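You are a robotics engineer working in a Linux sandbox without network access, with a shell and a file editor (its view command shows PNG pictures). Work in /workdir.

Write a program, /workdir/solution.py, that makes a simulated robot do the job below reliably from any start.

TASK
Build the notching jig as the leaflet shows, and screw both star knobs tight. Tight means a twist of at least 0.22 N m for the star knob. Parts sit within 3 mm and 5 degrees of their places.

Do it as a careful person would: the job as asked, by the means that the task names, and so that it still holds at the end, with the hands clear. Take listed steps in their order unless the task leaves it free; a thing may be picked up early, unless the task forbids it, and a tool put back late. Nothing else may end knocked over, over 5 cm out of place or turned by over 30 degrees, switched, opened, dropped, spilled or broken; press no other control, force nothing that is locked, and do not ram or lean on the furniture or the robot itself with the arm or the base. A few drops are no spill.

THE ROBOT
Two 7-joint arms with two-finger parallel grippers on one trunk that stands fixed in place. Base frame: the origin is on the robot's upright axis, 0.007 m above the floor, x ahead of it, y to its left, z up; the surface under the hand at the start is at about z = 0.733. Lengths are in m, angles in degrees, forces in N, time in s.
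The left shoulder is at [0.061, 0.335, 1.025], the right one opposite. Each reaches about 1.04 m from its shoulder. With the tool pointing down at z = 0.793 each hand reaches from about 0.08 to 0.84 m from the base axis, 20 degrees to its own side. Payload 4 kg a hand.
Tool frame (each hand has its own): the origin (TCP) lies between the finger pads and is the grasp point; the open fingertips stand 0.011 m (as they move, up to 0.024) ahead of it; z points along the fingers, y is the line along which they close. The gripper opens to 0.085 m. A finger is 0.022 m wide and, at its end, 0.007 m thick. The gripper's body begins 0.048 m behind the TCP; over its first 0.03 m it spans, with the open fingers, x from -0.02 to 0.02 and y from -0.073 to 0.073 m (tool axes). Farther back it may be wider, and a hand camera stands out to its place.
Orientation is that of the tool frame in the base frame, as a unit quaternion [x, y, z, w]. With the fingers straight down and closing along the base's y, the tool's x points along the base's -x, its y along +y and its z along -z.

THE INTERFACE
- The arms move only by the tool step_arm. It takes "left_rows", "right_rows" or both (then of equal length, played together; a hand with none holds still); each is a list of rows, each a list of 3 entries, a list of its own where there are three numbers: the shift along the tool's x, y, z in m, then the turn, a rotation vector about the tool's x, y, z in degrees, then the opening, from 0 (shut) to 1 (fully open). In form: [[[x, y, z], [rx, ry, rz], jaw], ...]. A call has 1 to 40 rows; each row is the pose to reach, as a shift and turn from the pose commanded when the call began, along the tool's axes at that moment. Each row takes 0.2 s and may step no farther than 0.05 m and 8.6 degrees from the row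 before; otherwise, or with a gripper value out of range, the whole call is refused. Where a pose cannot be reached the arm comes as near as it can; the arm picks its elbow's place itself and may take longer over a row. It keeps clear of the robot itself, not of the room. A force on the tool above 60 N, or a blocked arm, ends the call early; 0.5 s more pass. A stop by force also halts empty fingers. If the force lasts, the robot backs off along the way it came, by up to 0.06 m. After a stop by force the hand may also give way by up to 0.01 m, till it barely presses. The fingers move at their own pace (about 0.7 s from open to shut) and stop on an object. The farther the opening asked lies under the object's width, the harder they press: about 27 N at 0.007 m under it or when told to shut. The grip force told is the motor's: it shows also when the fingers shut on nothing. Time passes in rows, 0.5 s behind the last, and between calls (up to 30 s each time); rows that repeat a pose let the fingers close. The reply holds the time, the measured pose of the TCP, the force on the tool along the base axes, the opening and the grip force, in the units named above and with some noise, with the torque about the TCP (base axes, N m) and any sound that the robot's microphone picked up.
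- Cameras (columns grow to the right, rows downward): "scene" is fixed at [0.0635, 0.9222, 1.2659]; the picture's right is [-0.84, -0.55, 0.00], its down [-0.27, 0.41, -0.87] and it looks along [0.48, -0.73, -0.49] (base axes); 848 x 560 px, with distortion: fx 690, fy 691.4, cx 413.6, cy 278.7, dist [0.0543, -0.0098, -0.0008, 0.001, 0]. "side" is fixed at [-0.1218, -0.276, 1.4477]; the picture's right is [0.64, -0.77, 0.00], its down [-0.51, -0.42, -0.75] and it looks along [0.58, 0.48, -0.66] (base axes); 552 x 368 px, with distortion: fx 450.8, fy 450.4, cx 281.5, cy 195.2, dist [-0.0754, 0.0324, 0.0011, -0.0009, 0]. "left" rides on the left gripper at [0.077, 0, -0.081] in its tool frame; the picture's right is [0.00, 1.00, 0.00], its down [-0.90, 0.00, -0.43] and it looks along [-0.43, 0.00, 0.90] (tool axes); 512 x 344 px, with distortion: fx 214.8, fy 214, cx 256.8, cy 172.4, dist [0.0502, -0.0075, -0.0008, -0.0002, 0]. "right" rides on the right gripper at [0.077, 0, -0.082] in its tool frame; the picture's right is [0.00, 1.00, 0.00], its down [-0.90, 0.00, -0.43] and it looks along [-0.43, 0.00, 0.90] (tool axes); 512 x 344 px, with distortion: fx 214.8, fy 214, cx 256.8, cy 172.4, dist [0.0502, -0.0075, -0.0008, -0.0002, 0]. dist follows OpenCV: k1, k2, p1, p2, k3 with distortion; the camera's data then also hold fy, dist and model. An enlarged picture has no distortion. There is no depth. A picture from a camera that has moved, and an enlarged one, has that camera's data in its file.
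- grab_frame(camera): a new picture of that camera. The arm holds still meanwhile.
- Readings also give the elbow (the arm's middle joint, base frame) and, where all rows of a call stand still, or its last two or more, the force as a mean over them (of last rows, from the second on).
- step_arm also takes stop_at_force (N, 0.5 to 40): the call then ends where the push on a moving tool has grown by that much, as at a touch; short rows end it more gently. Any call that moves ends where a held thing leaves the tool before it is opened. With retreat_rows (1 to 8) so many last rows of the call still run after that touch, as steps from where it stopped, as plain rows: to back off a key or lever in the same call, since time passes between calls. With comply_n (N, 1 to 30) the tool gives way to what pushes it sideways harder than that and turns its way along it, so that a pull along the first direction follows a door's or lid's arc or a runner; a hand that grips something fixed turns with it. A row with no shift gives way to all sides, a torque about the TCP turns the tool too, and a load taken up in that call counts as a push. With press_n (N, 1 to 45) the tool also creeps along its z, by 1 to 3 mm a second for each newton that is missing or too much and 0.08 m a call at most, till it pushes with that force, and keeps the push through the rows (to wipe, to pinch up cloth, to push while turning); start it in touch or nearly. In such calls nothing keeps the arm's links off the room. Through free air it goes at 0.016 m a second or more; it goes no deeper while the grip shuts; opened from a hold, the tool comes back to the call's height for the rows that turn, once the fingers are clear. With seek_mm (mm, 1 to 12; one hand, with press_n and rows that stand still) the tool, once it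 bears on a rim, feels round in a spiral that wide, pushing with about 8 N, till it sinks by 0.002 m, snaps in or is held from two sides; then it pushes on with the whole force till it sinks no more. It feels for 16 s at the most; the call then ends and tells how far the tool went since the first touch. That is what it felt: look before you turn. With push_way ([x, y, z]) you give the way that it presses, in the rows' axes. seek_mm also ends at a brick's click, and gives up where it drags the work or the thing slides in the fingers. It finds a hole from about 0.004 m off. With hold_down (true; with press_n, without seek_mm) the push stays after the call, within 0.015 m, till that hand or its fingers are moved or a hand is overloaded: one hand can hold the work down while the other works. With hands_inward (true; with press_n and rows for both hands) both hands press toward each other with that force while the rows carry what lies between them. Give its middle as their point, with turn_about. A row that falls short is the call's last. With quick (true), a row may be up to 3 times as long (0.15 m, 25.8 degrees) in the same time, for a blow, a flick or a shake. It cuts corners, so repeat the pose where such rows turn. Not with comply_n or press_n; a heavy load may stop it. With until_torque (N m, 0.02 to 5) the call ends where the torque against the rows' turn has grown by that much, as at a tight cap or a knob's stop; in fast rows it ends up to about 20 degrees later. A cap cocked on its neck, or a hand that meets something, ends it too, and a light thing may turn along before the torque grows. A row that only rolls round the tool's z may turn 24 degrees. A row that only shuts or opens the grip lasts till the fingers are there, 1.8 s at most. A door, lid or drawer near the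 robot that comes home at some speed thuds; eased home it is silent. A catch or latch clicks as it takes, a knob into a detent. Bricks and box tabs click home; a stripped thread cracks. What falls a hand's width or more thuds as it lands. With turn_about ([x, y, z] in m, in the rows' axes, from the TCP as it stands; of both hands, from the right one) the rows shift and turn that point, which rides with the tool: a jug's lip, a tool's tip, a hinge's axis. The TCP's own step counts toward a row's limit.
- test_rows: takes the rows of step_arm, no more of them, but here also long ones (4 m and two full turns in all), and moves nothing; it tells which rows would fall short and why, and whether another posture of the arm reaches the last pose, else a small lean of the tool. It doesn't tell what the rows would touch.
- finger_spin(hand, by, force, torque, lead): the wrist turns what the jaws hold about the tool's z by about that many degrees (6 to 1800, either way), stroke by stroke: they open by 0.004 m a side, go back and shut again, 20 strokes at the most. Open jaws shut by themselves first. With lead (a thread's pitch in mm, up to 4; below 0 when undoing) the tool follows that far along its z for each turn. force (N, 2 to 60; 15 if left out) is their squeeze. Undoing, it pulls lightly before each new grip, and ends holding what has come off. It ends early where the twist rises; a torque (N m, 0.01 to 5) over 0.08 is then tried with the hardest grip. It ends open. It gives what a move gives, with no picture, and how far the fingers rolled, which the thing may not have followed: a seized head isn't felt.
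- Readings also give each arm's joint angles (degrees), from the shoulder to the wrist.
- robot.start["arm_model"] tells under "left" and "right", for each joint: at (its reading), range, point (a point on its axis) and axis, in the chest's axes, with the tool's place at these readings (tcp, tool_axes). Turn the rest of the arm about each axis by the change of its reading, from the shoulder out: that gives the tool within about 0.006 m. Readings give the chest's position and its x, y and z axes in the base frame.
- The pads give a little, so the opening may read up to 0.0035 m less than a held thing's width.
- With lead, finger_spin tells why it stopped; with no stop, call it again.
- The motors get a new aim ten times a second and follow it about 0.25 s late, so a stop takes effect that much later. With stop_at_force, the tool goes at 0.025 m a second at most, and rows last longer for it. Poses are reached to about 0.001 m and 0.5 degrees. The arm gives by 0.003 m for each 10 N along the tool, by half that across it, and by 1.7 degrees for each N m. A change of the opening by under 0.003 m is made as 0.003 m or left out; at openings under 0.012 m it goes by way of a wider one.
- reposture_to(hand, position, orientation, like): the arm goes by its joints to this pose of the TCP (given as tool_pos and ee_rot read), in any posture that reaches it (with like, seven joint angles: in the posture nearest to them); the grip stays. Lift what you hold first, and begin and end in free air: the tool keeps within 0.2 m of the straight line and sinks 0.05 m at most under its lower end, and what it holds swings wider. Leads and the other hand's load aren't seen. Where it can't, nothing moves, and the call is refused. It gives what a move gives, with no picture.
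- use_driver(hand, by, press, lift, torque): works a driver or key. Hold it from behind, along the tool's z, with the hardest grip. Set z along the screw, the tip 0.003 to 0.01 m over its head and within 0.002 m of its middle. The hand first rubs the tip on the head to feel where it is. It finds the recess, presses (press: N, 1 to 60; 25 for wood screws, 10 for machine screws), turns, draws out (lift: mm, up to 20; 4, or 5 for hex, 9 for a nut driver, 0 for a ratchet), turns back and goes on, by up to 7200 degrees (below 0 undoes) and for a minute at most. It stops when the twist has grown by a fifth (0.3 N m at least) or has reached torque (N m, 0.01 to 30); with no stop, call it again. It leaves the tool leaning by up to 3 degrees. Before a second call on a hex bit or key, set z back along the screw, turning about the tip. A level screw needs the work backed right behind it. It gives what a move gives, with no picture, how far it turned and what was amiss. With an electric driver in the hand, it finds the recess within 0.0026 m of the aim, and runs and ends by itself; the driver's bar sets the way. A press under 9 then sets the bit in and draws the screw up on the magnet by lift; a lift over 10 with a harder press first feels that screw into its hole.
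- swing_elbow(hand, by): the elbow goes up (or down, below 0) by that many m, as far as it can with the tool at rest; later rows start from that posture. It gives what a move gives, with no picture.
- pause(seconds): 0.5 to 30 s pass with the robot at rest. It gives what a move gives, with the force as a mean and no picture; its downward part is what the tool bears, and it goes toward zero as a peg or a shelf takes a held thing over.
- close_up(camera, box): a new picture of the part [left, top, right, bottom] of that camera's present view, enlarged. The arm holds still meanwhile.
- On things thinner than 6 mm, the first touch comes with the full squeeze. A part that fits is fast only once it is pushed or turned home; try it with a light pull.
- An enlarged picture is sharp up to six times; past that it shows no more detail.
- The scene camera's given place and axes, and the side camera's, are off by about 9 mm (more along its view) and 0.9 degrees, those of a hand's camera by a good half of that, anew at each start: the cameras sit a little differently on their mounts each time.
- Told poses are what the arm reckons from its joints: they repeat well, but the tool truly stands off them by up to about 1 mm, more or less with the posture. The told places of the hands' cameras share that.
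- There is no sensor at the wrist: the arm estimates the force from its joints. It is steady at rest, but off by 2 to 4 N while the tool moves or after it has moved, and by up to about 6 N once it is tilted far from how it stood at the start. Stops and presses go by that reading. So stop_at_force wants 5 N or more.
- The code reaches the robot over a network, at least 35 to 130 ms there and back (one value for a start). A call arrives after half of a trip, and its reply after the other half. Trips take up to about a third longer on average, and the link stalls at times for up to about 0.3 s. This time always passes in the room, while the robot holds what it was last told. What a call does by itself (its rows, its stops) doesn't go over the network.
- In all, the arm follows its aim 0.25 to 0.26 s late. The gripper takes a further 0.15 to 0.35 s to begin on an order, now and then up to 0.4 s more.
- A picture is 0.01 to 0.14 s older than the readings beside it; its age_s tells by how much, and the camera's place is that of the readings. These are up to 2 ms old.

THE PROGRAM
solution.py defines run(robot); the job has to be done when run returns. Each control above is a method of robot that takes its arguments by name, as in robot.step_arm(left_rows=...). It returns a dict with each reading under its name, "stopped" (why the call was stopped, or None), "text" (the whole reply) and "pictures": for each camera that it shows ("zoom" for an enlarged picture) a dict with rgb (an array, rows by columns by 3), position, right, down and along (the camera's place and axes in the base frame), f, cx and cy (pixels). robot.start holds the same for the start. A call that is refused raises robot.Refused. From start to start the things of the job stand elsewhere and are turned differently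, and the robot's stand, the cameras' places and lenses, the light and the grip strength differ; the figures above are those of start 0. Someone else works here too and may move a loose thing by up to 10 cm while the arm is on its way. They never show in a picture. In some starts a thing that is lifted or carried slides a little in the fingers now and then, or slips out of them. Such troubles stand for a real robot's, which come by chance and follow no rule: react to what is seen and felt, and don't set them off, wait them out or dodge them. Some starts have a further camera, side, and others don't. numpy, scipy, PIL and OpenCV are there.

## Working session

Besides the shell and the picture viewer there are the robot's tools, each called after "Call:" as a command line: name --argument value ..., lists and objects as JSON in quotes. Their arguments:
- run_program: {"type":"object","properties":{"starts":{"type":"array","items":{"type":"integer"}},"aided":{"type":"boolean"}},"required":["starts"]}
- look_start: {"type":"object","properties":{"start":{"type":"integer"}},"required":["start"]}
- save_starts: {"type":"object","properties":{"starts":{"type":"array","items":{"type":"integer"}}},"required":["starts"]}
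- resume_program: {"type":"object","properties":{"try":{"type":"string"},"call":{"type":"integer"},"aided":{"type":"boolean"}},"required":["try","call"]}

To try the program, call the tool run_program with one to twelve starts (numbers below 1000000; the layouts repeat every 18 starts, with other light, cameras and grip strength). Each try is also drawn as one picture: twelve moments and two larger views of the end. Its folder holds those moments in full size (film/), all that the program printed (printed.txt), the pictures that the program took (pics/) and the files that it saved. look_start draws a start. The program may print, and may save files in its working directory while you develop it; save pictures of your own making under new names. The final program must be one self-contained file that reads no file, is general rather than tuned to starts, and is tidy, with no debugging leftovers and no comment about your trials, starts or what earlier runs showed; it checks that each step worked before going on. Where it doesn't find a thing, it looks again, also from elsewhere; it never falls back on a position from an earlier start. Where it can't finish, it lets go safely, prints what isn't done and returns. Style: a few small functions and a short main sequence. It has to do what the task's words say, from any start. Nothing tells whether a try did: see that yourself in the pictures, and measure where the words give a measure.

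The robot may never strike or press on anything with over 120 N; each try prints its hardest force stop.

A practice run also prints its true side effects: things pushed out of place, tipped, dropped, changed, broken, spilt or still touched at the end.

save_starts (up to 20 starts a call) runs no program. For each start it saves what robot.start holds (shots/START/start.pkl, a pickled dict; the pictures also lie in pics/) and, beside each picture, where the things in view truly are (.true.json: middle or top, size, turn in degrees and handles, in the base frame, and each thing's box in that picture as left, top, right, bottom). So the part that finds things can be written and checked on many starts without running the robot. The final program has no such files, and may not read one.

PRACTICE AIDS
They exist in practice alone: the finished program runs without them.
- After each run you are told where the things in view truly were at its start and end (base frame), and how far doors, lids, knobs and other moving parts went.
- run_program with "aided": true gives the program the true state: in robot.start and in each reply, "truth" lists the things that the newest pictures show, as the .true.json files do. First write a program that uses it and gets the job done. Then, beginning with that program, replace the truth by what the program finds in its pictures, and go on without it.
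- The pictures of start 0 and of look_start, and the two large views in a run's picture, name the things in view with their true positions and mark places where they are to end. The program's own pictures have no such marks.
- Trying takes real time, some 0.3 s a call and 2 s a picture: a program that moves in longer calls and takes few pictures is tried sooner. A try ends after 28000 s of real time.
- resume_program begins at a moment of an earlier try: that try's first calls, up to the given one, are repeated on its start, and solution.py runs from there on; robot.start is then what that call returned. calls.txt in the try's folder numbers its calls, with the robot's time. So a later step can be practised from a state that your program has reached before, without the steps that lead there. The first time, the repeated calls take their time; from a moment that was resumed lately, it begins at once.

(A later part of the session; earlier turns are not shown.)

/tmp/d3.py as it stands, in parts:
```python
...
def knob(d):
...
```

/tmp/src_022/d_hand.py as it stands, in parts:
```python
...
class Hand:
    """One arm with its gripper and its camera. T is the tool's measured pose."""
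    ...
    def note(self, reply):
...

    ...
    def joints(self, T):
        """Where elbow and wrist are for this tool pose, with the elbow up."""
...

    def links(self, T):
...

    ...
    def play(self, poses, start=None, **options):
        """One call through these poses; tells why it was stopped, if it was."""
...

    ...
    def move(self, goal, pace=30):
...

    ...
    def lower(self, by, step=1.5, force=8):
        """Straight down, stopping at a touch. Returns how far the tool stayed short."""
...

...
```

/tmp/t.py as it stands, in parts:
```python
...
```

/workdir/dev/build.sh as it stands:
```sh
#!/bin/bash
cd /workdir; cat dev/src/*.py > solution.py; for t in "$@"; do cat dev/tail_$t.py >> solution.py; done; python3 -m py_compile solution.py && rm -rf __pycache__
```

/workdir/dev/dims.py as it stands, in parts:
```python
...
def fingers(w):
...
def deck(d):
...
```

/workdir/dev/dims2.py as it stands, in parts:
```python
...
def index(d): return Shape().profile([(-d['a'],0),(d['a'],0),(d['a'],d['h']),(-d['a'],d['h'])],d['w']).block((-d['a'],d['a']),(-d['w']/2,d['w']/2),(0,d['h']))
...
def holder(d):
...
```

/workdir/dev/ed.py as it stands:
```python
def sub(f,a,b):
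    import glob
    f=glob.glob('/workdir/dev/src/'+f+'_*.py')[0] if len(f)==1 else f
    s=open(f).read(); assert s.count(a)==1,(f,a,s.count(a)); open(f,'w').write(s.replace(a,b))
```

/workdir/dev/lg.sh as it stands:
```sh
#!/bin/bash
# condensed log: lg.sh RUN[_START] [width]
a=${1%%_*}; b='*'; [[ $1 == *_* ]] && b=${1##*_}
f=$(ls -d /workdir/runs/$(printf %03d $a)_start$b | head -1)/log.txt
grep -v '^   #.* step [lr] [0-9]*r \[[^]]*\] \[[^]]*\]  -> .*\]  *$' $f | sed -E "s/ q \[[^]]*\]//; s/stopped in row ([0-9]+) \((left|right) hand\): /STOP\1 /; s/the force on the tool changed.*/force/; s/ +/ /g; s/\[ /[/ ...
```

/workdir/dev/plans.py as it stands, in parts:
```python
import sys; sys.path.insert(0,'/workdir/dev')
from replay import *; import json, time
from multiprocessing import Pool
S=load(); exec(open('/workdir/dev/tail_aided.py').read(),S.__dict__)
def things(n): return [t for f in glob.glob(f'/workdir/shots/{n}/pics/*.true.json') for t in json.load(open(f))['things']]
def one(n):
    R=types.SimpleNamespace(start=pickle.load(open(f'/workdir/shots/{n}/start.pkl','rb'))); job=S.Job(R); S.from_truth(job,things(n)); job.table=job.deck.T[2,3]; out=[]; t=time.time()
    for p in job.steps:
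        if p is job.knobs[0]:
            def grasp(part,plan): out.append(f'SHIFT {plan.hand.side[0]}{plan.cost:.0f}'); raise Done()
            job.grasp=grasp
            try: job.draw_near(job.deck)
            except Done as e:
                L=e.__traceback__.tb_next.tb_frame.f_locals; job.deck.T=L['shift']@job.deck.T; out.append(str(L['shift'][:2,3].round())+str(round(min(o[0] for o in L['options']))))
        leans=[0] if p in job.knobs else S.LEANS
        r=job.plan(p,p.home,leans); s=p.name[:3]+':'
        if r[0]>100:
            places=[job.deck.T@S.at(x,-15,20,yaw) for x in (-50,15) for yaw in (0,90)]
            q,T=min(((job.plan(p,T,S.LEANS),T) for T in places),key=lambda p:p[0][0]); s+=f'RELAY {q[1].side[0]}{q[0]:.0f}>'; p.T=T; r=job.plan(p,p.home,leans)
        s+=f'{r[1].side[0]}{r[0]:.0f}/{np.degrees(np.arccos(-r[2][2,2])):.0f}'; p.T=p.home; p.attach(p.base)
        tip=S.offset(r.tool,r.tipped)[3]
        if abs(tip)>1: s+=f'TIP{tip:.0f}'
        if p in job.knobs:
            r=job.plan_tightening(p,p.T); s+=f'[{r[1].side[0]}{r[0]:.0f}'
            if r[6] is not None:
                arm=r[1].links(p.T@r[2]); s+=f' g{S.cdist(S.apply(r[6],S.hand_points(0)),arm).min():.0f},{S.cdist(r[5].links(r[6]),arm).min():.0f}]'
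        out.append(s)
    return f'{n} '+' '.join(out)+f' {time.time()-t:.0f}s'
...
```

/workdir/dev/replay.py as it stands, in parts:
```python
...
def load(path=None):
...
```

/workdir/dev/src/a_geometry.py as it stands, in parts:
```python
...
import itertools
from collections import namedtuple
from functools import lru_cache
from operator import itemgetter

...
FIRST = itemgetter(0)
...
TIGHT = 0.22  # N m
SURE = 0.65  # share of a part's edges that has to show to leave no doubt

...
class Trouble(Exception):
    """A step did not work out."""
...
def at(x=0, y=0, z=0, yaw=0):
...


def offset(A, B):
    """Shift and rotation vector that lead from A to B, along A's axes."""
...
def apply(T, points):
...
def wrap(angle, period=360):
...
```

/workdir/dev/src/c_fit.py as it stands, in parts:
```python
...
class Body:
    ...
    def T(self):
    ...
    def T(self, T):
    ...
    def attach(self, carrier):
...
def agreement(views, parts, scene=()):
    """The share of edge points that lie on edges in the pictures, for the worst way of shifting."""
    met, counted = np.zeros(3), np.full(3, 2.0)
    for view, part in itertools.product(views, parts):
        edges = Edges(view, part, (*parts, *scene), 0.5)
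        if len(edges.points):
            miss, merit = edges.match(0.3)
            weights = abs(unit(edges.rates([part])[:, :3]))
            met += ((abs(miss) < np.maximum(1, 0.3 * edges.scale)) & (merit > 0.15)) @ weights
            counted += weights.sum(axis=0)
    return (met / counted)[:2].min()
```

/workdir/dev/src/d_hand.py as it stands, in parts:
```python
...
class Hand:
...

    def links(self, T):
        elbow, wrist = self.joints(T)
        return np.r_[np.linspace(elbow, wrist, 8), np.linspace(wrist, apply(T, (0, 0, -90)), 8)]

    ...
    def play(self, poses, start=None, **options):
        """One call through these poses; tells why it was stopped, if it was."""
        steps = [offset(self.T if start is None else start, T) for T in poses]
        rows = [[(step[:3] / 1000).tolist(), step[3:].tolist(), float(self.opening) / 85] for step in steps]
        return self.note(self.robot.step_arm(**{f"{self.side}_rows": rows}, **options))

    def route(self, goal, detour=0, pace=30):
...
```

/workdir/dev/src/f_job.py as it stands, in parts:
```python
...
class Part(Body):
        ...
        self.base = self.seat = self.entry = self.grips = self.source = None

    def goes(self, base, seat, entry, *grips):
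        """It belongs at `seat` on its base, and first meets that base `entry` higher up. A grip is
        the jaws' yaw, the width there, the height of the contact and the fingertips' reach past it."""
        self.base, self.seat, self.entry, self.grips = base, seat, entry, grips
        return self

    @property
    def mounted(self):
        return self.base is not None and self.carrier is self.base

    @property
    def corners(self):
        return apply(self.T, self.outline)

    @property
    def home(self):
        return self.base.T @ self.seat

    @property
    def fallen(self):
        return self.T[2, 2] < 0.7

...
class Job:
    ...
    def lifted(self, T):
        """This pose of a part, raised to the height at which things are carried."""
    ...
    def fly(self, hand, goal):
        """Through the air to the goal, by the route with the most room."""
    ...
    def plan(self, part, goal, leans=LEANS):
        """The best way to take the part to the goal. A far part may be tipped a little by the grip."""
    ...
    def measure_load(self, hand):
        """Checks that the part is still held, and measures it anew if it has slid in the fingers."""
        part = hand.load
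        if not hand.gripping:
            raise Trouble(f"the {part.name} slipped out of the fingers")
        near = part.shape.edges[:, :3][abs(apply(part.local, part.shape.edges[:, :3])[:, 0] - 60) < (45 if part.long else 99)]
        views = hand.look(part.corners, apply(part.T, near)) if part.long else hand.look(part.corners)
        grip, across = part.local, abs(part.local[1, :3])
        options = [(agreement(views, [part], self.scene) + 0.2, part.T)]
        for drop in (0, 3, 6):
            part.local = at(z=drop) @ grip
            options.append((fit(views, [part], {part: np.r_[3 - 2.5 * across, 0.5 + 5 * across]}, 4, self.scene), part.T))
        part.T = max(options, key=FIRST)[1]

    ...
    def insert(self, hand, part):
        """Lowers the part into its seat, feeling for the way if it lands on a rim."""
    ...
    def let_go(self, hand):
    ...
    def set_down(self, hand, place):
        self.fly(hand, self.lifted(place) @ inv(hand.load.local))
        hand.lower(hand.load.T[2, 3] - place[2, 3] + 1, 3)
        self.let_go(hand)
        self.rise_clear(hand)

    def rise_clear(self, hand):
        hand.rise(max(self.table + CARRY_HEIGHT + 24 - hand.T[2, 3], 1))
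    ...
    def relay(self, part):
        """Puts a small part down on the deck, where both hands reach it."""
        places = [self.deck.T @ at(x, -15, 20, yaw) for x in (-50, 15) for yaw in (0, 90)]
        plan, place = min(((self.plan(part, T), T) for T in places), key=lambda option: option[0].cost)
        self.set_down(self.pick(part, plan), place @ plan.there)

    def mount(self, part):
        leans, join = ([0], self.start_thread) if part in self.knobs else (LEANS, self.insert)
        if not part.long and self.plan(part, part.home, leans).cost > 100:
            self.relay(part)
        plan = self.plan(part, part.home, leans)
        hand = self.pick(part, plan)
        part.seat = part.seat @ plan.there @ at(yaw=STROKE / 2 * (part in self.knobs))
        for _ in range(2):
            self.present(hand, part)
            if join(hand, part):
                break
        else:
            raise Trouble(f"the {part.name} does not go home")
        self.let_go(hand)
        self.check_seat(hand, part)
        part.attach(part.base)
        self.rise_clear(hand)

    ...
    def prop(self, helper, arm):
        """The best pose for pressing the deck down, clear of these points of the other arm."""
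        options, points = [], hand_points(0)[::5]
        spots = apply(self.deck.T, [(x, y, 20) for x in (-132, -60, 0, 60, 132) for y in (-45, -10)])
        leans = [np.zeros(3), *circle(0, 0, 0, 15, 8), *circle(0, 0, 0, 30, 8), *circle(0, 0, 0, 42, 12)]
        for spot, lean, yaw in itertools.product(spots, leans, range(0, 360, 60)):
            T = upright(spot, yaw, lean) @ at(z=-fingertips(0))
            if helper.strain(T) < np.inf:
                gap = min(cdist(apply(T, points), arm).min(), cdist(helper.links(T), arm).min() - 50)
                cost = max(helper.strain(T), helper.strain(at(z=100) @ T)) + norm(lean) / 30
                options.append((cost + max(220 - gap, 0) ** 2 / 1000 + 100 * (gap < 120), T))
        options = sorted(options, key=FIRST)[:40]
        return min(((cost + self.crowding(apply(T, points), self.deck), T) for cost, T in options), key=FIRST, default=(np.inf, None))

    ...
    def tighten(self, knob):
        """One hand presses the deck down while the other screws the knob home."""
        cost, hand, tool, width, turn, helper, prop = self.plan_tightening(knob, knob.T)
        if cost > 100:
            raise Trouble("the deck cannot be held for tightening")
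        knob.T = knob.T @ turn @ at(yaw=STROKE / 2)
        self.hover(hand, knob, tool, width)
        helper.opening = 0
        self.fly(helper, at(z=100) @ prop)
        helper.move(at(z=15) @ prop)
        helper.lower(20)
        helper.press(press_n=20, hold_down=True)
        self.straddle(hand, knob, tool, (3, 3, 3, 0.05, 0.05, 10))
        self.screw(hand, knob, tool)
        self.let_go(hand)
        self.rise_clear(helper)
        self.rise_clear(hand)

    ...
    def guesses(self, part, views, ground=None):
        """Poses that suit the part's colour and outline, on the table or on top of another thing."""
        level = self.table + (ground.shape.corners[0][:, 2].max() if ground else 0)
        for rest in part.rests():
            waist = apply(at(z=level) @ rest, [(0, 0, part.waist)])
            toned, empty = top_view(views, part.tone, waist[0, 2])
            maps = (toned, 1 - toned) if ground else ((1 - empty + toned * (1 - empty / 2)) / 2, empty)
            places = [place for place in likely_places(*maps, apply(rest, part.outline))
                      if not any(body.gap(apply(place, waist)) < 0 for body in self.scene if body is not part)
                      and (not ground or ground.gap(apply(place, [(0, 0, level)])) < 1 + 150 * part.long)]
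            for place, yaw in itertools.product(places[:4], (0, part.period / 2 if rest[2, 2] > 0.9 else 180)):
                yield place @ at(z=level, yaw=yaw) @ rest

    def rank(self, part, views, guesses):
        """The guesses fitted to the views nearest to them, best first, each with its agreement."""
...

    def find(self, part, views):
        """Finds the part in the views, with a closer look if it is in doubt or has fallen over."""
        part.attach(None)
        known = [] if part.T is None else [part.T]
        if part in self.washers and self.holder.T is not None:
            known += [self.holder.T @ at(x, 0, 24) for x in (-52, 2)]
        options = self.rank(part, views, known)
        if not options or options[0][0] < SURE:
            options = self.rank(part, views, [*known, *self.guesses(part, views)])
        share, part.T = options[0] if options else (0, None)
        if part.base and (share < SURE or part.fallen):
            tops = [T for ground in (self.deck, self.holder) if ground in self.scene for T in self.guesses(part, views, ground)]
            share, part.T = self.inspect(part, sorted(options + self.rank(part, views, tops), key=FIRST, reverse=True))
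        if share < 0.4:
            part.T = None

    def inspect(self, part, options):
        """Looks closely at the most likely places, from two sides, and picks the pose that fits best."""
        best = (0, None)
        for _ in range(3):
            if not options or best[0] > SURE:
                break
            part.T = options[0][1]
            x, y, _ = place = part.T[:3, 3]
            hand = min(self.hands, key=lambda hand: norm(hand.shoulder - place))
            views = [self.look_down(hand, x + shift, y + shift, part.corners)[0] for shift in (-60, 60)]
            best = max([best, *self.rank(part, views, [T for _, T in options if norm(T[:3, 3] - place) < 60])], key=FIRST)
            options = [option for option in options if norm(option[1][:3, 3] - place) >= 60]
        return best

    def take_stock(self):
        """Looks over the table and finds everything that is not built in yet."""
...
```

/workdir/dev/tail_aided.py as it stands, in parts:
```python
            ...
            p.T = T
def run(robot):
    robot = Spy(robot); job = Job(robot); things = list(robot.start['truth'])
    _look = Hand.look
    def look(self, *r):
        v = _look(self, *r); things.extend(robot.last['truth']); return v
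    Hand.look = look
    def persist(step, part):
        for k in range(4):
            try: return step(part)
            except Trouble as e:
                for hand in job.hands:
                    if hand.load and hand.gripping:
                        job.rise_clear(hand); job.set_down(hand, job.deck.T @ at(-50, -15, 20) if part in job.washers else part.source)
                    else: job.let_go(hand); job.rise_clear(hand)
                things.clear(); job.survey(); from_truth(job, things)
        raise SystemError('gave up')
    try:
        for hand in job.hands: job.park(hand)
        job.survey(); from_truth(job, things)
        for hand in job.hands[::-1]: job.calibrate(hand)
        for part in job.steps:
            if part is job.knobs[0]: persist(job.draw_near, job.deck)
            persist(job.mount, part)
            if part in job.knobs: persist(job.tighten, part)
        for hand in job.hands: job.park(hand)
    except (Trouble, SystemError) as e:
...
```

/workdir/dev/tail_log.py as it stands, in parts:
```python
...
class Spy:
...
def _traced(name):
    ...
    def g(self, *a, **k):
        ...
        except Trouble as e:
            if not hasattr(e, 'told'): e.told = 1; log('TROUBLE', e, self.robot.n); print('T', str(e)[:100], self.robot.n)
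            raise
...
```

```bash
cd /workdir && cat > /tmp/e1.py <<'EOF'
import sys; sys.path.insert(0,'/workdir/dev')
from ed import sub
sub('a',"from collections import namedtuple\n","from collections import namedtuple\nfrom contextlib import suppress\n")
sub('c','''lie on edges in the pictures, for the worst way of shifting."""''','''lie on edges in the pictures, both along and across the parts."""''')
sub('c',"    return (met / counted)[:2].min()","    return 2 / (counted / (met + 0.01))[:2].sum()")
sub('d',"        return np.r_[np.linspace(elbow, wrist, 8), np.linspace(wrist, apply(T, (0, 0, -90)), 8)]",
"""        joints = [self.shoulder, elbow, wrist, apply(T, (0, 0, -90))]
        return np.vstack([np.linspace(a, b, 8) for a, b in zip(joints, joints[1:])])[:, :2]""")
sub('d',"    def links(self, T):\n","    def links(self, T):\n        \"\"\"Points along the arm, as seen from above.\"\"\"\n")
sub('d',"""        return self.note(self.robot.step_arm(**{f"{self.side}_rows": rows}, **options))
""","""        stopped = self.note(self.robot.step_arm(**{f"{self.side}_rows": rows}, **options))
        if self.load and self.width < 3:
            lost, self.load = self.load, None
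            lost.carrier = lost.local = None
            raise Trouble(f"the {lost.name} slipped out of the fingers")
        return stopped
""")
sub('d',"""    @property
    def gripping(self):
        return self.opening == 0 and self.width > 3

""","")
sub('f','''        """Checks that the part is still held, and measures it anew if it has slid in the fingers."""
        part = hand.load
        if not hand.gripping:
            raise Trouble(f"the {part.name} slipped out of the fingers")
''','''        """Measures the held part anew if it has slid in the fingers."""
        part = hand.load
''')
sub('f',"gap = min(cdist(apply(T, points), arm).min(), cdist(helper.links(T), arm).min() - 50)","gap = min(cdist(apply(T, points)[:, :2], arm).min(), cdist(helper.links(T), arm).min() - 50)")
sub('f',"press_n=20, hold_down","press_n=14, hold_down")
sub('f',"""        self.let_go(hand)
        self.rise_clear(helper)
""","""        self.let_go(hand)
        helper.play([at(z=20) @ helper.T] * 2)
        self.rise_clear(helper)
""")
sub('f','''    @property
    def fallen(self):''','''    @property
    def engaged(self):
        """Whether it is in line with its seat and has entered it."""
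        miss = offset(self.home, self.T)
        return norm(miss[:2]) < 2 and miss[2] < self.entry + 1

    @property
    def fallen(self):''')
sub('f',"""        self.fly(hand, self.lifted(place) @ inv(hand.load.local))
        hand.lower(hand.load.T""","""        self.fly(hand, self.lifted(place) @ inv(hand.load.local))
        self.measure_load(hand)
        hand.move(at(z=30) @ place @ inv(hand.load.local))
        hand.lower(hand.load.T""")
sub('f','''        """Puts a small part down on the deck, where both hands reach it."""
        places = [self.deck.T @ at(x, -15, 20, yaw) for x in (-50, 15) for yaw in (0, 90)]''','''        """Stands a small part up on the deck, where both hands reach it."""
        places = [self.deck.T @ at(x, -15, 20, yaw) for x in (-50, 15) for yaw in (0, 45, 90, 135)]''')
sub('f','''        if not part.long and self.plan(part, part.home, leans).cost > 100:
''','''        if part.mounted:
            return
        if part.T is None:
            raise Trouble(f"the {part.name} was not found")
        if part.fallen or not part.long and self.plan(part, part.home, leans).cost > 100:
''')
sub('f',"itertools.product(places[:4], (0","itertools.product(places[:4 if part.base else 1], (0")
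s=open('/workdir/dev/src/f_job.py').read()
a=s.index("    def find(self"); b=s.index("    def inspect(self")
s=s[:a]+'''    def find(self, part, views):
        """Finds the part in the views, with a closer look if there is any doubt about how it lies."""
        part.attach(None)
        known = [] if part.T is None else [part.T]
        if part.source is not None:
            known += [part.home @ at(z=part.entry * (part in self.knobs))]
        if part in self.washers and self.holder.T is not None:
            known += [self.holder.T @ at(x, 0, 24) for x in (-52, -2, 2, 52)]
        options = self.rank(part, views, known)
        if not options or options[0][0] < SURE:
            options = self.rank(part, views, [*known, *self.guesses(part, views)])
            share, part.T = options[0] if options else (0, None)
            if part.base and (share < SURE or part.fallen or part in (self.fence, *self.washers)):
                tops = [T for ground in (self.deck, self.holder) if ground in self.scene for T in self.guesses(part, views, ground)]
                options = [self.inspect(part, sorted(options + self.rank(part, views, tops), key=FIRST, reverse=True))]
        part.T = options[0][1] if options and options[0][0] > (0.4 if part.base else 0.25) else None
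        if part.base and part.T is not None and part.engaged and (part in self.knobs or offset(part.home, part.T)[2] < 1.5):
            part.attach(part.base)

'''+s[b:]
s=s.rstrip('\n')+'''

    # ---- coping with trouble

    def put_back(self, hand):
        if hand.load and not hand.load.engaged:
            self.rise_clear(hand)
            self.set_down(hand, hand.load.source)

    def recover(self):
        """Lets go of everything safely and takes both hands out of the way."""
        low = [hand for hand in self.hands if hand.load or hand.T[2, 3] < self.table + 200]
        for action, hands in ((self.put_back, low), (self.let_go, low), (self.rise_clear, low),
                              (self.park, self.hands), (Hand.straighten, self.hands)):
            for hand in hands:
                with suppress(Trouble, self.robot.Refused):
                    action(hand)

    def persist(self, step, *arguments):
        """Does the step. After a mishap it lets go, looks the table over again and starts anew."""
        for attempt in range(ATTEMPTS):
            try:
                if attempt or not self.calibrated:
                    self.take_stock()
                return step(*arguments)
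            except (Trouble, self.robot.Refused) as trouble:
                print(f"Trouble: {trouble}")
                self.recover()
        raise Trouble(f"it did not work in {ATTEMPTS} attempts")


'''
open('/workdir/dev/src/f_job.py','w').write(s)
sub('a',"SURE = 0.65","ATTEMPTS = 6  # at any one step\nSURE = 0.65")
open('/workdir/dev/src/g_main.py','w').write('''def run(robot):
    job = Job(robot)
    job.recover()
    for done, part in enumerate(job.steps):
        try:
            if part is job.knobs[0]:
                job.persist(job.draw_near, job.deck)
            job.persist(job.mount, part)
            if part in job.knobs:
                job.persist(job.tighten, part)
        except Trouble as trouble:
            print(f"Stopped at the {part.name}: {trouble}. Not done:", ", ".join(rest.name for rest in job.steps[done:]))
            return
    job.recover()
    print("The jig is built and both star knobs are tight.")
''')
EOF
python3 /tmp/e1.py
cat >> dev/tail_log.py <<'EOF'
for _n in ('find', 'inspect', 'take_stock'): _traced(_n)
_run = run
def run(robot):
    _run(Spy(robot))
EOF
sed -i "s/ print('T', str(e)\[:100\], self.robot.n)/ print('@', self.robot.n, end=' ')/" dev/tail_log.py
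sed -i "s#/workdir/dev/tail_aided.py#/workdir/dev/truth.py#; s/S.hand_points(0)),arm)/S.hand_points(0))[:,:2],arm)/" dev/plans.py
dev/build.sh log && python3 dev/plans.py | sed -E 's/(ind|fen|was|sto|bri):[lr][0-9]\/[0-9]+ //g'; grep -h "stopped in row" runs/02[12]*/log.txt | grep -o "stopped in row.*" | sed -E 's/[0-9.]+//g' | sort | uniq -c
```

```text
0 sta:l0/0[r1 g233,265] sta:l1/0[l2 g203,278] 9s
1 sta:l0/0[r2 g186,266] sta:r0/0[r1 g226,269] 9s
2 SHIFT l0 [-36. -21.]12 sta:l1/0[l12 g122,192] sta:r0/0[r1 g228,303] 13s
3 fen:l5/0TIP-7 SHIFT l0 [-21. -36.]129 sta:l1/0[l129 g56,143] sta:RELAY r2>r0/0[r1 g210,247] 17s
4 sta:l0/0[l0 g200,276] sta:r0/0[r0 g203,278] 10s
5 SHIFT l2 [-36. -21.]2 sta:l0/0[l1 g193,272] sta:l1/0[r2 g203,278] 8s
6 sta:l0/0[l1 g204,283] sta:r0/0[r1 g216,295] 9s
7 sta:l0/0[r2 g197,275] sta:r0/0[r2 g193,238] 11s
8 sta:l0/0[r3 g173,253] sta:r0/0[r1 g210,255] 11s
9 sta:r0/0[l1 g205,271] sta:l0/0[l3 g178,257] 11s
10 SHIFT l0 [-21. -36.]1 sta:l0/0[l1 g205,284] sta:l0/0[r1 g229,304] 16s
11 sta:l0/0[r0 g200,266] sta:l0/0[l0 g204,278] 11s
12 sta:l0/0[l1 g205,275] sta:l0/0[l2 g211,298] 10s
13 sta:r1/0[l0 g199,275] sta:l0/0[r1 g202,278] 10s
14 sta:r1/0[r2 g217,277] sta:r0/0[r1 g220,276] 10s
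15 sta:l0/0[l1 g199,281] sta:l0/0[r1 g215,292] 9s
16 SHIFT l0 [-36. -21.]5 sta:l0/0[l1 g179,264] sta:l1/0[l5 g162,245] 11s
17 sta:r0/0[r1 g229,304] sta:l2/0[l3 g201,278] 9s
      1 stopped in row  (left hand): it sank and bears again, or is held from two sides; the comm {'the left tool went since the first touch': [, , -]}
      1 stopped in row  (left hand): it sank and bears again, or is held from two sides; the comm {'the left tool went since the first touch': [, -, -]}
      5 stopped in row  (left hand): it sank and bears again, or is held from two sides; the comm {'the left tool went since the first touch': [-, , -]}
      2 stopped in row  (left hand): it sank and bears again, or is held from two sides; the comm {'the left tool went since the first touch': [-, -, -]}
     21 stopped in row  (left hand): the force on the tool changed by as much as was asked; the  
     19 stopped in row  (left hand): the force on the tool changed by as much as was asked; the c 
      3 stopped in row  (left hand): the held thing left the tool; the commanded pose is now the 
      1 stopped in row  (left hand): the held thing left the tool; the commanded pose is now the  
      2 stopped in row  (left hand): the held thing left the tool; the commanded pose is now the  {'heard': 'thud'}
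      6 stopped in row  (left hand): the held thing left the tool; the commanded pose is now the measured one) 
     18 stopped in row  (left hand): the torque grew by the amount asked; the commanded pose is  
      7 stopped in row  (left hand): the torque grew by the amount asked; the commanded pose is n 
      2 stopped in row  (right hand): it sank and bears again, or is held from two sides; the com {'the right tool went since the first touch': [, -, -]}
      2 stopped in row  (right hand): it sank and bears again, or is held from two sides; the com {'the right tool went since the first touch': [-, -, -]}
     26 stopped in row  (right hand): the force on the tool changed by as much as was asked; the 
      5 stopped in row  (right hand): the force on the tool changed by as much as was asked; the  
     13 stopped in row  (right hand): the torque grew by the amount asked; the commanded pose is 
      2 stopped in row  (right hand): the torque grew by the amount asked; the commanded pose is  
```

```bash
cd /workdir && grep -h "^   #.*left the tool" runs/02[12]*/log.txt | sed -E 's/.*(F \[.*w [0-9. ]+) q.*/\1/'
cat > /tmp/e1.py <<'EOF'
import sys; sys.path.insert(0,'/workdir/dev')
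from ed import sub
sub('d',"joints[1:])])[:, :2]","joints[1:])])")
sub('d',"Points along the arm, as seen from above.","Points along the arm.")
sub('f',"                gap = min(cdist(apply(T, points)[:, :2], arm).min(), cdist(helper.links(T), arm).min() - 50)",
"""                links = helper.links(T)
                gap = min(cdist(apply(T, points), arm).min(), cdist(links, arm).min() - 50, cdist(links[:, :2], arm[:, :2]).min())""")
EOF
python3 /tmp/e1.py; sed -i "s/S.hand_points(0))\[:,:2\],arm)/S.hand_points(0)),arm)/; s/{S.cdist(r\[5\].links(r\[6\]),arm).min():.0f}/{S.cdist(r[5].links(r[6])[:,:2],arm[:,:2]).min():.0f}/" dev/plans.py
dev/build.sh log && python3 dev/plans.py 2 3 5 10 16 8 | sed -E 's/(ind|fen|was|sto|bri):[lr][0-9]\/[0-9]+ //g'; (python3 dev/findtest.py 22_9 22_16 21_1 21_2 > /tmp/f1.txt &  python3 dev/findtest.py 21_3 21_4 22_10 22_12 > /tmp/f2.txt; wait); cat /tmp/f1.txt /tmp/f2.txt
```

```text
F [-0.9, -0.3, -1.5] Tz -0.13 w 0.0 33.2
F [-0.6, 0.6, 1.1] Tz 0.13 w 0.0 23.2
F [1.8, 0.2, -0.8] Tz -0.06 w 0.0 22.2
F [-0.6, -0.6, -0.8] Tz -0.09 w 0.0 35.5
F [-1.7, 0.0, 0.2] Tz -0.06 w 0.0 27.3
F [0.2, -0.8, -1.0] Tz 0.0 w 0.0 30.4
2 SHIFT l0 [-36. -21.]3 sta:l1/0[l3 g222,192] sta:r0/0[r1 g233,303] 14s
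3 fen:l5/0TIP-7 SHIFT l0 [-36. -21.]9 sta:l0/0[l9 g233,140] sta:RELAY r2>r0/0[r1 g213,242] 18s
5 SHIFT l2 [-36. -21.]2 sta:l0/0[l1 g220,272] sta:l1/0[r2 g217,278] 9s
10 SHIFT l0 [-21. -36.]1 sta:l0/0[l0 g213,254] sta:l0/0[r1 g233,304] 16s
16 SHIFT l0 [-42.   0.]1 sta:l0/0[l1 g184,264] sta:l1/0[l1 g216,220] 11s
8 sta:l0/0[r1 g204,216] sta:r0/0[r1 g228,248] 11sTraceback (most recent call last):
  File "/workdir/dev/findtest.py", line 10, in <module>
    job,true,views,_=calibrated(n); views=views[:-8]; job.deck.T=true.deck.T; job.calibrated=True; job.survey=lambda:views; t=time.time(); job.take_stock(); out=[]
                                                                                                                                           ~~~~~~~~~~~~~~^^
  File "src", line 1175, in take_stock
  File "src", line 1142, in find
  File "src", line 690, in engaged
  File "src", line 685, in home
ValueError: matmul: Input operand 0 does not have enough dimensions (has 0, gufunc core with signature (n?,k),(k,m?)->(n?,m?) requires 1)
Traceback (most recent call last):
  File "/workdir/dev/findtest.py", line 10, in <module>
    job,true,views,_=calibrated(n); views=views[:-8]; job.deck.T=true.deck.T; job.calibrated=True; job.survey=lambda:views; t=time.time(); job.take_stock(); out=[]
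                                                                                                                                           ~~~~~~~~~~~~~~^^
  File "src", line 1175, in take_stock
  File "src", line 1142, in find
  File "src", line 690, in engaged
  File "src", line 685, in home
ValueError: matmul: Input operand 0 does not have enough dimensions (has 0, gufunc core with signature (n?,k),(k,m?)->(n?,m?) requires 1)
```

```bash
cd /workdir && cat > /tmp/e1.py <<'EOF'
import sys; sys.path.insert(0,'/workdir/dev')
from ed import sub
sub('f',"        if part.base and part.T is not None and part.engaged and (part in self.knobs or offset(part.home, part.T)[2] < 1.5):",
"        if part.source is not None and part.T is not None and part.engaged(rise + 1.5):")
sub('f','''    @property
    def engaged(self):
        """Whether it is in line with its seat and has entered it."""
        miss = offset(self.home, self.T)
        return norm(miss[:2]) < 2 and miss[2] < self.entry + 1

''','')
sub('f','''    def turns(self):''','''    def engaged(self, height):
        """Whether it is in line with its seat, and less than this height above it."""
        miss = offset(self.home, self.T)
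        return norm(miss[:2]) + self.long * abs(wrap(miss[5], self.period)) < 2 and miss[2] < height

    def turns(self):''')
sub('f',"not hand.load.engaged:","not hand.load.engaged(hand.load.entry):")
sub('f',"""        known = [] if part.T is None else [part.T]
        if part.source is not None:
            known += [part.home @ at(z=part.entry * (part in self.knobs))]""","""        known, rise = [] if part.T is None else [part.T], part.entry if part in self.knobs else 0
        if part.source is not None:
            known += [part.home @ at(z=rise)]""")
sub('f',"""        miss = offset(knob.home, knob.T)
        if norm(miss[:2]) < 1.5 and miss[2] < knob.entry:""","""        if knob.engaged(knob.entry):""")
EOF
python3 /tmp/e1.py; dev/build.sh log; (python3 dev/findtest.py 22_9 22_16 21_1 21_2 > /tmp/f1.txt &  python3 dev/findtest.py 21_3 21_4 22_10 22_12 > /tmp/f2.txt; wait); cat /tmp/f1.txt /tmp/f2.txt
```

```text
INSPECT fence 22_9 28s dec 84/0|lea 57/15|was 86/79|ind 82/64|fen 93/78|was 97/35|was 99/35|sta 72/52|sta 83/55|sto 91/53|bri 89/45
INSPECT fence 22_16 27s dec 91/0|lea 67/18|was 80/75|ind 85/62|fen 89/77|was 93/32|was 97/32|sta 80/50|sta 82/51|sto 87/55|bri 90/52
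INSPECT fence 21_1 27s dec 96/0|lea 66/19|was 88/80|ind 87/70 [4mm 2°]|fen 95/78|was 99/40|was 99/40|sta 80/53|sta 80/59|sto 89/57|bri 92/50
INSPECT fence 21_2 28s dec 83/0|lea 74/55|was 80/75|ind 87/35|fen 71/64|was 83/45|was 84/45|sta 72/56|sta 76/56|sto 86/57|bri 79/44
INSPECT fence 21_3 28s dec 94/0|lea 82/12 [4mm 0°]|was 84/80|ind 84/47|fen 89/73|was 88/47|was 89/47 [3mm 0°]|sta 78/59 [3mm 1°]|sta 86/59 [3mm 1°]|sto 92/42 [3mm 1°]|bri 84/52
INSPECT fence 21_4 27s dec 83/0|lea 74/5|was 89/78|ind 87/60|fen 92/71|was 97/28|was 97/28|sta 79/51|sta 88/51|sto 87/47|bri 84/45
INSPECT fence 22_10 28s dec 84/0|lea 68/16|was 91/82|ind 84/60|fen 91/73|was 93/34|was 94/34|sta 78/48|sta 80/57|sto 85/49|bri 94/58
INSPECT fence 22_12 28s dec 79/0|lea 61/22|was 91/83|ind 77/61|fen 79/68|was 92/28|was 97/28|sta 81/46 [3mm 1°]|sta 82/48|sto 82/49|bri 77/42
```

```bash
cd /workdir && sed -i 's/^SURE = 0.65/SURE = 0.72/' dev/src/a_geometry.py && dev/build.sh log
```

```text
(no output)
```

Call:
run_program --starts '[10,12,14,16]'

```text
start 10: the program ran to its end; ended at 1057 s after 530 calls; force stops 0; side effects: none; picture: runs/023_start10/film.png
truly, at the start (base frame, m): jig deck middle [0.48, 0.294, 0.779], turned -83.0 degrees; low bridge middle [0.513, 0.583, 0.761], turned 29.0 degrees; dark index block middle [0.414, 0.078, 0.751], turned 92.0 degrees; notched fence middle [0.325, 0.393, 0.773], turned -85.0 degrees; stop block middle [0.64, 0.253, 0.766], turned 131.0 degrees; washer middle [0.592, 0.079, 0.768], turned -79.0 degrees; washer middle [0.603, 0.026, 0.768], turned -79.0 degrees; star knob middle [0.49, -0.088, 0.755], turned -155.0 degrees; star knob middle [0.653, 0.189, 0.755], turned 21.0 degrees; washer holder middle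 [0.602, 0.028, 0.757], turned -79.0 degrees; leaflet middle [0.81, 0.302, 0.875], turned -84.0 degrees
truly, at the end (base frame, m): jig deck middle [0.462, 0.263, 0.779], turned -84.0 degrees; low bridge middle [0.393, 0.256, 0.781], turned -84.0 degrees; dark index block middle [0.516, 0.216, 0.765], turned 96.0 degrees; notched fence middle [0.52, 0.269, 0.793], turned -84.0 degrees; stop block middle [0.513, 0.336, 0.79], turned 5.0 degrees; washer middle [0.508, 0.393, 0.806], turned 51.0 degrees; washer middle [0.533, 0.144, 0.806], turned -143.0 degrees; star knob middle [0.533, 0.143, 0.82], turned -85.0 degrees; star knob middle [0.506, 0.393, 0.82], turned -159.0 degrees; dark wedge middle [0.332, 0.74, 0.786], turned -83.0 degrees; dark wedge middle [0.325, 0.799, 0.786], turned -83.0 degrees; wedge holder middle [0.328, 0.77, 0.757], turned -83.0 degrees
TW 0.19; TW 0.63; TW 0.65; SLID bridge [ 0.42  0.   -0.05 -0.1  -0.17  0.09] 514
The jig is built and both star knobs are tight.

start 12: the program ran to its end; ended at 1056 s after 517 calls; force stops 0; side effects: none; picture: runs/023_start12/film.png
truly, at the start (base frame, m): jig deck middle [0.454, 0.189, 0.779], turned 27.0 degrees; low bridge middle [0.531, 0.498, 0.762], turned -15.0 degrees; dark index block middle [0.599, 0.02, 0.752], turned -27.0 degrees; notched fence middle [0.385, 0.369, 0.774], turned -176.0 degrees; stop block middle [0.343, -0.195, 0.767], turned 179.0 degrees; washer middle [0.524, -0.035, 0.768], turned -87.0 degrees; washer middle [0.526, -0.089, 0.768], turned -87.0 degrees; star knob middle [0.369, -0.112, 0.755], turned 142.0 degrees; star knob middle [0.386, -0.041, 0.755], turned 4.0 degrees; washer holder middle [0.526, -0.087, 0.757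], turned -87.0 degrees; leaflet middle [0.785, 0.084, 0.876], turned -83.0 degrees
truly, at the end (base frame, m): jig deck middle [0.458, 0.189, 0.779], turned 26.0 degrees; low bridge middle [0.489, 0.126, 0.782], turned 26.0 degrees; dark index block middle [0.484, 0.254, 0.766], turned 26.0 degrees; notched fence middle [0.433, 0.24, 0.794], turned 26.0 degrees; stop block middle [0.372, 0.211, 0.791], turned -64.0 degrees; washer middle [0.32, 0.185, 0.806], turned -94.0 degrees; washer middle [0.545, 0.296, 0.806], turned -20.0 degrees; star knob middle [0.32, 0.184, 0.82], turned -118.0 degrees; star knob middle [0.545, 0.297, 0.82], turned 99.0 degrees; dark wedge middle [0.312, 0.639, 0.787], turned -87.0 degrees; dark wedge middle [0.309, 0.699, 0.787], turned -87.0 degrees; wedge holder middle [0.31, 0.669, 0.758], turned -87.0 degrees
TW 0.41; TW 0.68; The jig is built and both star knobs are tight.

start 14: the program ran to its end; ended at 1125 s after 588 calls; force stops 0; side effects: none; picture: runs/023_start14/film.png
truly, at the start (base frame, m): jig deck middle [0.545, 0.065, 0.772], turned 175.0 degrees; low bridge middle [0.521, 0.386, 0.755], turned 157.0 degrees; dark index block middle [0.316, -0.088, 0.745], turned 161.0 degrees; notched fence middle [0.53, 0.252, 0.767], turned 170.0 degrees; stop block middle [0.428, -0.111, 0.76], turned 109.0 degrees; washer middle [0.624, -0.162, 0.761], turned -91.0 degrees; washer middle [0.623, -0.216, 0.761], turned -91.0 degrees; star knob middle [0.336, 0.117, 0.748], turned -20.0 degrees; star knob middle [0.53, -0.139, 0.748], turned 64.0 degrees; washer holder middle [0.623, -0.214, 0.75], turned -91.0 degrees; leaflet middle [0.849, 0.026, 0.868], turned -96.0 degrees; dark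 wedge middle [0.457, 0.544, 0.78], turned -96.0 degrees
truly, at the end (base frame, m): jig deck middle [0.547, 0.062, 0.772], turned 174.0 degrees; low bridge middle [0.554, 0.132, 0.775], turned 175.0 degrees; dark index block middle [0.49, 0.019, 0.759], turned 175.0 degrees; notched fence middle [0.541, 0.005, 0.787], turned 175.0 degrees; stop block middle [0.608, -0.002, 0.784], turned 84.0 degrees; washer middle [0.416, 0.017, 0.799], turned -119.0 degrees; washer middle [0.665, -0.007, 0.799], turned -111.0 degrees; star knob middle [0.667, -0.007, 0.813], turned 35.0 degrees; star knob middle [0.416, 0.018, 0.813], turned 105.0 degrees; dark wedge middle [0.457, 0.544, 0.78], turned -96.0 degrees; dark wedge middle [0.464, 0.604, 0.78], turned -96.0 degrees; wedge holder middle [0.461, 0.574, 0.751], turned -96.0 degrees
SOUND thud 60
@ 60 Trouble: the index block slipped out of the fingers
SLID washer [-0.02  0.    0.61 -0.1   0.21 -0.01] 161
TW 0.44; @ 344 Trouble: the star knob is not where it was expected
TW 0.42; @ 537 Trouble: the stop block does not sit in its place
The jig is built and both star knobs are tight.

start 16: the program ran to its end; ended at 1072 s after 526 calls; force stops 0; side effects: none; picture: runs/023_start16/film.png
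truly, at the start (base frame, m): jig deck middle [0.657, 0.198, 0.785], turned 9.0 degrees; low bridge middle [0.873, 0.397, 0.767], turned -41.0 degrees; dark index block middle [0.398, -0.135, 0.757], turned 69.0 degrees; notched fence middle [0.776, 0.376, 0.779], turned -42.0 degrees; stop block middle [0.432, -0.071, 0.772], turned 168.0 degrees; washer middle [0.635, -0.092, 0.774], turned -127.0 degrees; washer middle [0.602, -0.135, 0.774], turned -127.0 degrees; star knob middle [0.502, 0.016, 0.761], turned 39.0 degrees; star knob middle [0.377, -0.015, 0.761], turned 76.0 degrees; washer holder middle [0.604, -0.134, 0.763], turned -127.0 degrees
truly, at the end (base frame, m): jig deck middle [0.62, 0.199, 0.785], turned 9.0 degrees; low bridge middle [0.631, 0.13, 0.787], turned 9.0 degrees; dark index block middle [0.664, 0.254, 0.771], turned 9.0 degrees; notched fence middle [0.611, 0.256, 0.799], turned 9.0 degrees; stop block middle [0.544, 0.246, 0.796], turned -82.0 degrees; washer middle [0.735, 0.275, 0.812], turned -92.0 degrees; washer middle [0.488, 0.238, 0.812], turned -77.0 degrees; star knob middle [0.487, 0.238, 0.826], turned 150.0 degrees; star knob middle [0.734, 0.275, 0.826], turned -140.0 degrees
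TW 0.55; TW 0.93; SLID bridge [-1.27 -0.04 -1.86  0.09  0.36 -0.02] 500
The jig is built and both star knobs are tight.
```

```bash
cd /workdir && cp -r dev/src /tmp/src_023; dev/lg.sh 23_14 150 | awk '/TROUBLE the index/,/MOUNT \[fence/' | grep -v "fit \[\(leaf\|washer\|star\|bridge\|stop\|fence\)" | head -70; echo ....; dev/lg.sh 23_14 170 | awk '/MOUNT \[stop/,/MOUNT \[bridge/' | head -50
```

```text
TROUBLE the index block slipped out of the fingers 60
RECOVER [] call 60
TAKE_STOCK [] call 65
SURVEY [] call 65
 #74 t=174.4 repo l -> [329.7 500. 1059.5] F [0.1, -0.9, 0.3] Tz 0.07 w 84.8 0.1 
FIND [deck] call 82
 fit [deck] 4 r12 q=0.77 [-0.01 -0.54 -0.03 0.02 0.01 -0.14] @ [544.75 64.18 735.7] 174.99
FIND [leaflet] call 82
FIND [washer holder] call 82
FIND [bridge] call 82
FIND [stop block] call 82
FIND [star knob] call 82
FIND [star knob] call 82
FIND [washer] call 82
FIND [washer] call 82
FIND [fence] call 82
FIND [index block] call 82
 fit [index block] 4 r5 q=0.63 [-3.98 1.98 -0.02 -0. 0. 0.94] @ [486.47 17.16 749.99] 85.93
 fit [index block] 4 r5 q=0.63 [-3.98 1.98 -0.02 -0. 0. 0.94] @ [486.47 17.16 749.99] 85.93
 fit [index block] 4 r5 q=0.86 [0.16 -0.02 0.06 -0. -0. -1.67] @ [352.07 -69.85 734.79] 68.33
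 fit [index block] 4 r5 q=0.06 [4.8 -1.86 -0. 0. -0. -8.11] @ [348.13 -66.61 734.73] 151.89
 fit [index block] 4 r5 q=0.09 [-2.83 -2.79 -0. -0. 0. 13.28] @ [1036.25 550.73 734.73] 93.28
 fit [index block] 4 r5 q=0.03 [0.82 -0.42 -0. 0. 0. -3.11] @ [1033.26 554.56 734.73] 166.89
 fit [index block] 4 r5 q=0.25 [1.67 0. 0.01 0. 0. 3.3] @ [260.29 -132.35 734.74] 83.3
 fit [index block] 4 r5 q=0.14 [-0.99 -1.85 0. -0. 0. 5.51] @ [261.3 -132.35 734.73] 175.51
 fit [index block] 4 r5 q=0.39 [2.42 0.47 0.01 0. 0. 4.2] @ [261.96 -117.54 734.74] 84.2
 fit [index block] 4 r5 q=0.02 [-0.95 0.29 0. 0. 0. 1.76] @ [262.88 -120.45 734.73] 171.76
 fit [index block] 4 r5 q=0.00 [1.25 0. 4.14 0. -5.81 0.] @ [1033.14 503.25 738.73] 84.19
 fit [index block] 4 r5 q=0.00 [0.43 0. -4.06 -0. -5.81 -0.] @ [1051.06 501.57 738.73] -95.81
 fit [index block] 4 r5 q=0.23 [1.26 -0. -0.81 -0. 0.1 -0.] @ [1039.26 433.81 738.73] 0.1
 fit [index block] 4 r5 q=0.22 [-1.26 -0. 0.81 0. -0.14 0.] @ [1039.26 415.81 738.73] 179.86
 fit [index block] 4 r5 q=0.43 [-3.1 0. 0.47 0. 3.33 -0.] @ [313.58 -372.94 738.73] 173.33
 fit [index block] 4 r5 q=0.42 [1.99 0. -0.51 -0. 3.32 0.] @ [315.61 -354.98 738.73] -6.68
 fit [index block] 4 r5 q=0.18 [-2.09 -0. 0.28 0. 4.33 -0.] @ [384.54 -380.95 738.73] 174.33
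 fit [index block] 4 r5 q=0.18 [0.48 -0. -0.27 -0. 4.32 0.] @ [386.08 -362.96 738.73] -5.68
MOUNT [index block] call 82
PLAN [index block] call 82
 plan 3.74 left [-0. 0. -31.92 0. 0. 0.] 0.0
PLAN [index block] call 82
 plan 3.74 left [-0. 0. -31.92 0. 0. 0.] 0.0
PICK [index block] call 82
 #83 t=198.7 repo r -> [330.8 -499.7 1059.9] F [-0.2, 0.4, 0.8] Tz -0.06 w 85.3 0.0 
 fit [index block] 1 r4 q=0.87 [0.33 0.13 0.06 0. -0. 0.36] @ [352.07 -69.5 734.85] 68.69
 fit [index block] 1 r2 q=0.95 [-0.06 -0.01 0.09 -0. -0.01 -0.01] @ [352.06 -69.56 734.94] 68.68
 #93 t=213.7 step l 9r [0.05 0.08 21.44] [-0. 0. 0.] {stop_at_force: 8} -> [352.1 -69.1 766.7] F [0.4, -1.1, 2.1] Tz 0.13 w 24.4 0.0 
 fit [index block] 1 r2 q=0.96 [0.18 0.09 0.1 -0.01 -0.01 0.] @ [352.04 -69.36 735.05] 68.81
PRESENT [left, index block] call 96
 agreement [index block] 0.95
 fit [index block] 1 r4 q=0.95 [-0.21 0.03 0.36 -0.21 0.01 0.12] @ [488.67 20.74 843.43] 84.99
 fit [index block] 1 r4 q=0.95 [-0.18 0.04 3.32 -0.2 -0.02 0.12] @ [488.68 20.78 843.4] 84.99
 fit [index block] 1 r4 q=0.95 [-0.15 0.04 6.29 -0.2 -0.04 0.11] @ [488.68 20.81 843.36] 84.98
 fit [deck] 2 r6 q=0.86 [0.1 0.64 -0.1 -0.01 0. 0.13] @ [544.59 63.55 735.6] 175.12
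 agreement [index block] 0.96
 fit [index block] 1 r4 q=0.96 [-0.49 -0.03 0.61 -0.45 0.25 0.14] @ [488.35 19.67 761.43] 85.47
 fit [index block] 1 r4 q=0.96 [-0.47 -0.02 3.59 -0.45 0.24 0.14] @ [488.35 19.69 761.41] 85.47
 fit [index block] 1 r4 q=0.94 [-3.97 -0.19 3.05 -0.81 11.04 0.01] @ [488.21 16.15 757.89] 85.34
 fit [deck] 2 r2 q=0.97 [-0.17 -0.34 -0.05 -0.02 0.03 0.01] @ [544.79 63.87 735.55] 175.13
INSERT [left, index block] call 106
 #107 t=228.2 step l 9r [-0.05 0.05 11.84] [0. -0. 0.] {stop_at_force: 8} -> [488.5 21.2 781.5] F [2.2, -0.4, 1.5] Tz 0.12 w 6.0 27.6 
CHECK_SEAT [left, index block] call 109
 fit [deck] 2 r4 q=0.88 [0.64 0.14 -0.05 0. 0.01 -0.08] @ [544.14 63.79 735.51] 175.05
 fit [index block] 2 r2 q=0.83 [-0.16 -0.13 0.02 -0. -0. 0.32] @ [488.33 20.33 749.76] 85.38
MOUNT [fence] call 112
....
MOUNT [stop block] call 508
PLAN [stop block] call 508
 plan 0.12 right [-0. -0. -46.13 -0. 0. -90.] 0.0
PLAN [stop block] call 508
 plan 0.12 right [-0. -0. -46.13 -0. 0. -90.] 0.0
PICK [stop block] call 508
 fit [stop block] 1 r4 q=0.84 [0.16 0.32 0.08 0.01 0.02 0.13] @ [427.62 -112.18 735.57] 109.13
 fit [stop block] 1 r2 q=0.94 [0.2 -0.15 0.02 -0. 0.01 0.01] @ [427.69 -111.94 735.59] 109.13
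 #518 t=1011.8 step r 14r [0.14 0.1 37.88] [0. 0. -0.] {stop_at_force: 8} -> [427.8 -112.5 781.7] F [1.2, -0.3, 1.6] Tz -0.02 w 52.8 0.1 
 fit [stop block] 1 r2 q=0.96 [-0.81 0.16 0.09 0.02 -0.01 0.01] @ [427.8 -112.75 735.68] 108.76
PRESENT [right, stop block] call 521
 agreement [stop block] 0.93
 fit [stop block] 1 r4 q=0.94 [0.1 -0.01 0.18 0.16 -0.15 -0.13] @ [605.42 -1.46 844.21] 84.46
 fit [stop block] 1 r4 q=0.94 [0.1 -0.03 3.17 0.15 -0.15 -0.12] @ [605.42 -1.46 844.2] 84.46
 fit [stop block] 1 r4 q=0.94 [0.11 -0.04 6.17 0.16 -0.15 -0.13] @ [605.41 -1.46 844.19] 84.46
 fit [deck] 2 r6 q=0.98 [-1.83 0.71 0.03 -0. -0. 0.08] @ [546.47 61.54 735.6] 174.31
 fit [fence] 2 r6 q=0.89 [0.31 0.05 -0.01 0. -0. 0.01] @ [540.38 4. 755.65] 174.48
 agreement [stop block] 0.95
 fit [stop block] 1 r4 q=0.94 [0.11 -0.1 0.3 0.16 -0.26 -0.21] @ [608.96 -2.97 803.09] 84.39
 fit [stop block] 1 r4 q=0.94 [0.11 -0.14 3.31 0.16 -0.26 -0.19] @ [608.97 -2.98 803.1] 84.41
 fit [stop block] 1 r4 q=0.94 [0.12 -0.15 6.3 0.16 -0.27 -0.21] @ [608.97 -2.97 803.1] 84.4
 fit [deck] 2 r2 q=0.89 [-0.29 -0.15 0.04 -0.01 0.02 -0.03] @ [546.77 61.66 735.64] 174.28
 fit [fence] 2 r2 q=0.89 [-0.01 0.22 -0.02 0. -0. 0.11] @ [540.64 3.9 755.66] 174.56
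INSERT [right, stop block] call 531
 #532 t=1030.6 step r 31r [0.26 -0.1 43.81] [0. -0. 0.] {stop_at_force: 8} -> [607.8 -2.2 814.] F [-0.5, -0.3, 0.7] Tz -0.06 w 40.3 28.8 STOP29 force
 #533 t=1033.6 step r 6r [0. 0. -0.] [-0. -0. 0.] {press_n: 7, seek_mm: 2} -> [608.1 -1.5 806.] F [1.0, -1.1, 1.4] Tz -0.01 w 40.3 29.0 STOP6 it sank and bears again, or 
CHECK_SEAT [right, stop block] call 535
 fit [deck] 2 r4 q=0.71 [-1.95 -0.19 0.06 -0. 0. 0.08] @ [548.73 61.65 735.7] 174.36
 fit [stop block] 2 r2 q=0.85 [0.24 2.74 0.03 0.01 0.01 -0.45] @ [607.69 -1.97 759.71] 84.19
TROUBLE the stop block does not sit in its place 537
RECOVER [] call 537
TAKE_STOCK [] call 542
SURVEY [] call 542
 #551 t=1064.8 repo l -> [330. 500.3 1060.] F [1.0, -1.1, 1.1] Tz -0.03 w 85.3 0.1 
FIND [deck] call 559
 fit [deck] 4 r12 q=0.77 [2.78 -0.1 -0.07 0.02 -0. -0.04] @ [545.98 62.03 735.63] 174.32
FIND [leaflet] call 559
 fit [leaflet] 4 r12 q=0.81 [0.92 -0.53 0.11 -0.06 0.04 -0.1] @ [849.11 24.56 736.03] -96.12
FIND [washer holder] call 559
 fit [washer holder] 4 r12 q=0.96 [-0.21 0.23 -0.02 -0. -0. -0.03] @ [623.09 -215.04 735.55] -90.77
FIND [bridge] call 559
 fit [bridge] 4 r12 q=0.82 [0.46 0.04 0.02 0. 0.02 0.16] @ [519.98 385.7 735.79] 157.19
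FIND [stop block] call 559
 fit [stop block] 4 r5 q=0.92 [-0.56 -0.41 -0.09 -0.01 -0. 0.84] @ [608.04 -2.56 759.62] 85.03
 fit [stop block] 4 r5 q=0.92 [-0.39 -0.52 -0.08 -0.01 -0. 0.42] @ [608.07 -2.56 759.54] 85.02
MOUNT [stop block] call 559
MOUNT [bridge] call 559
```

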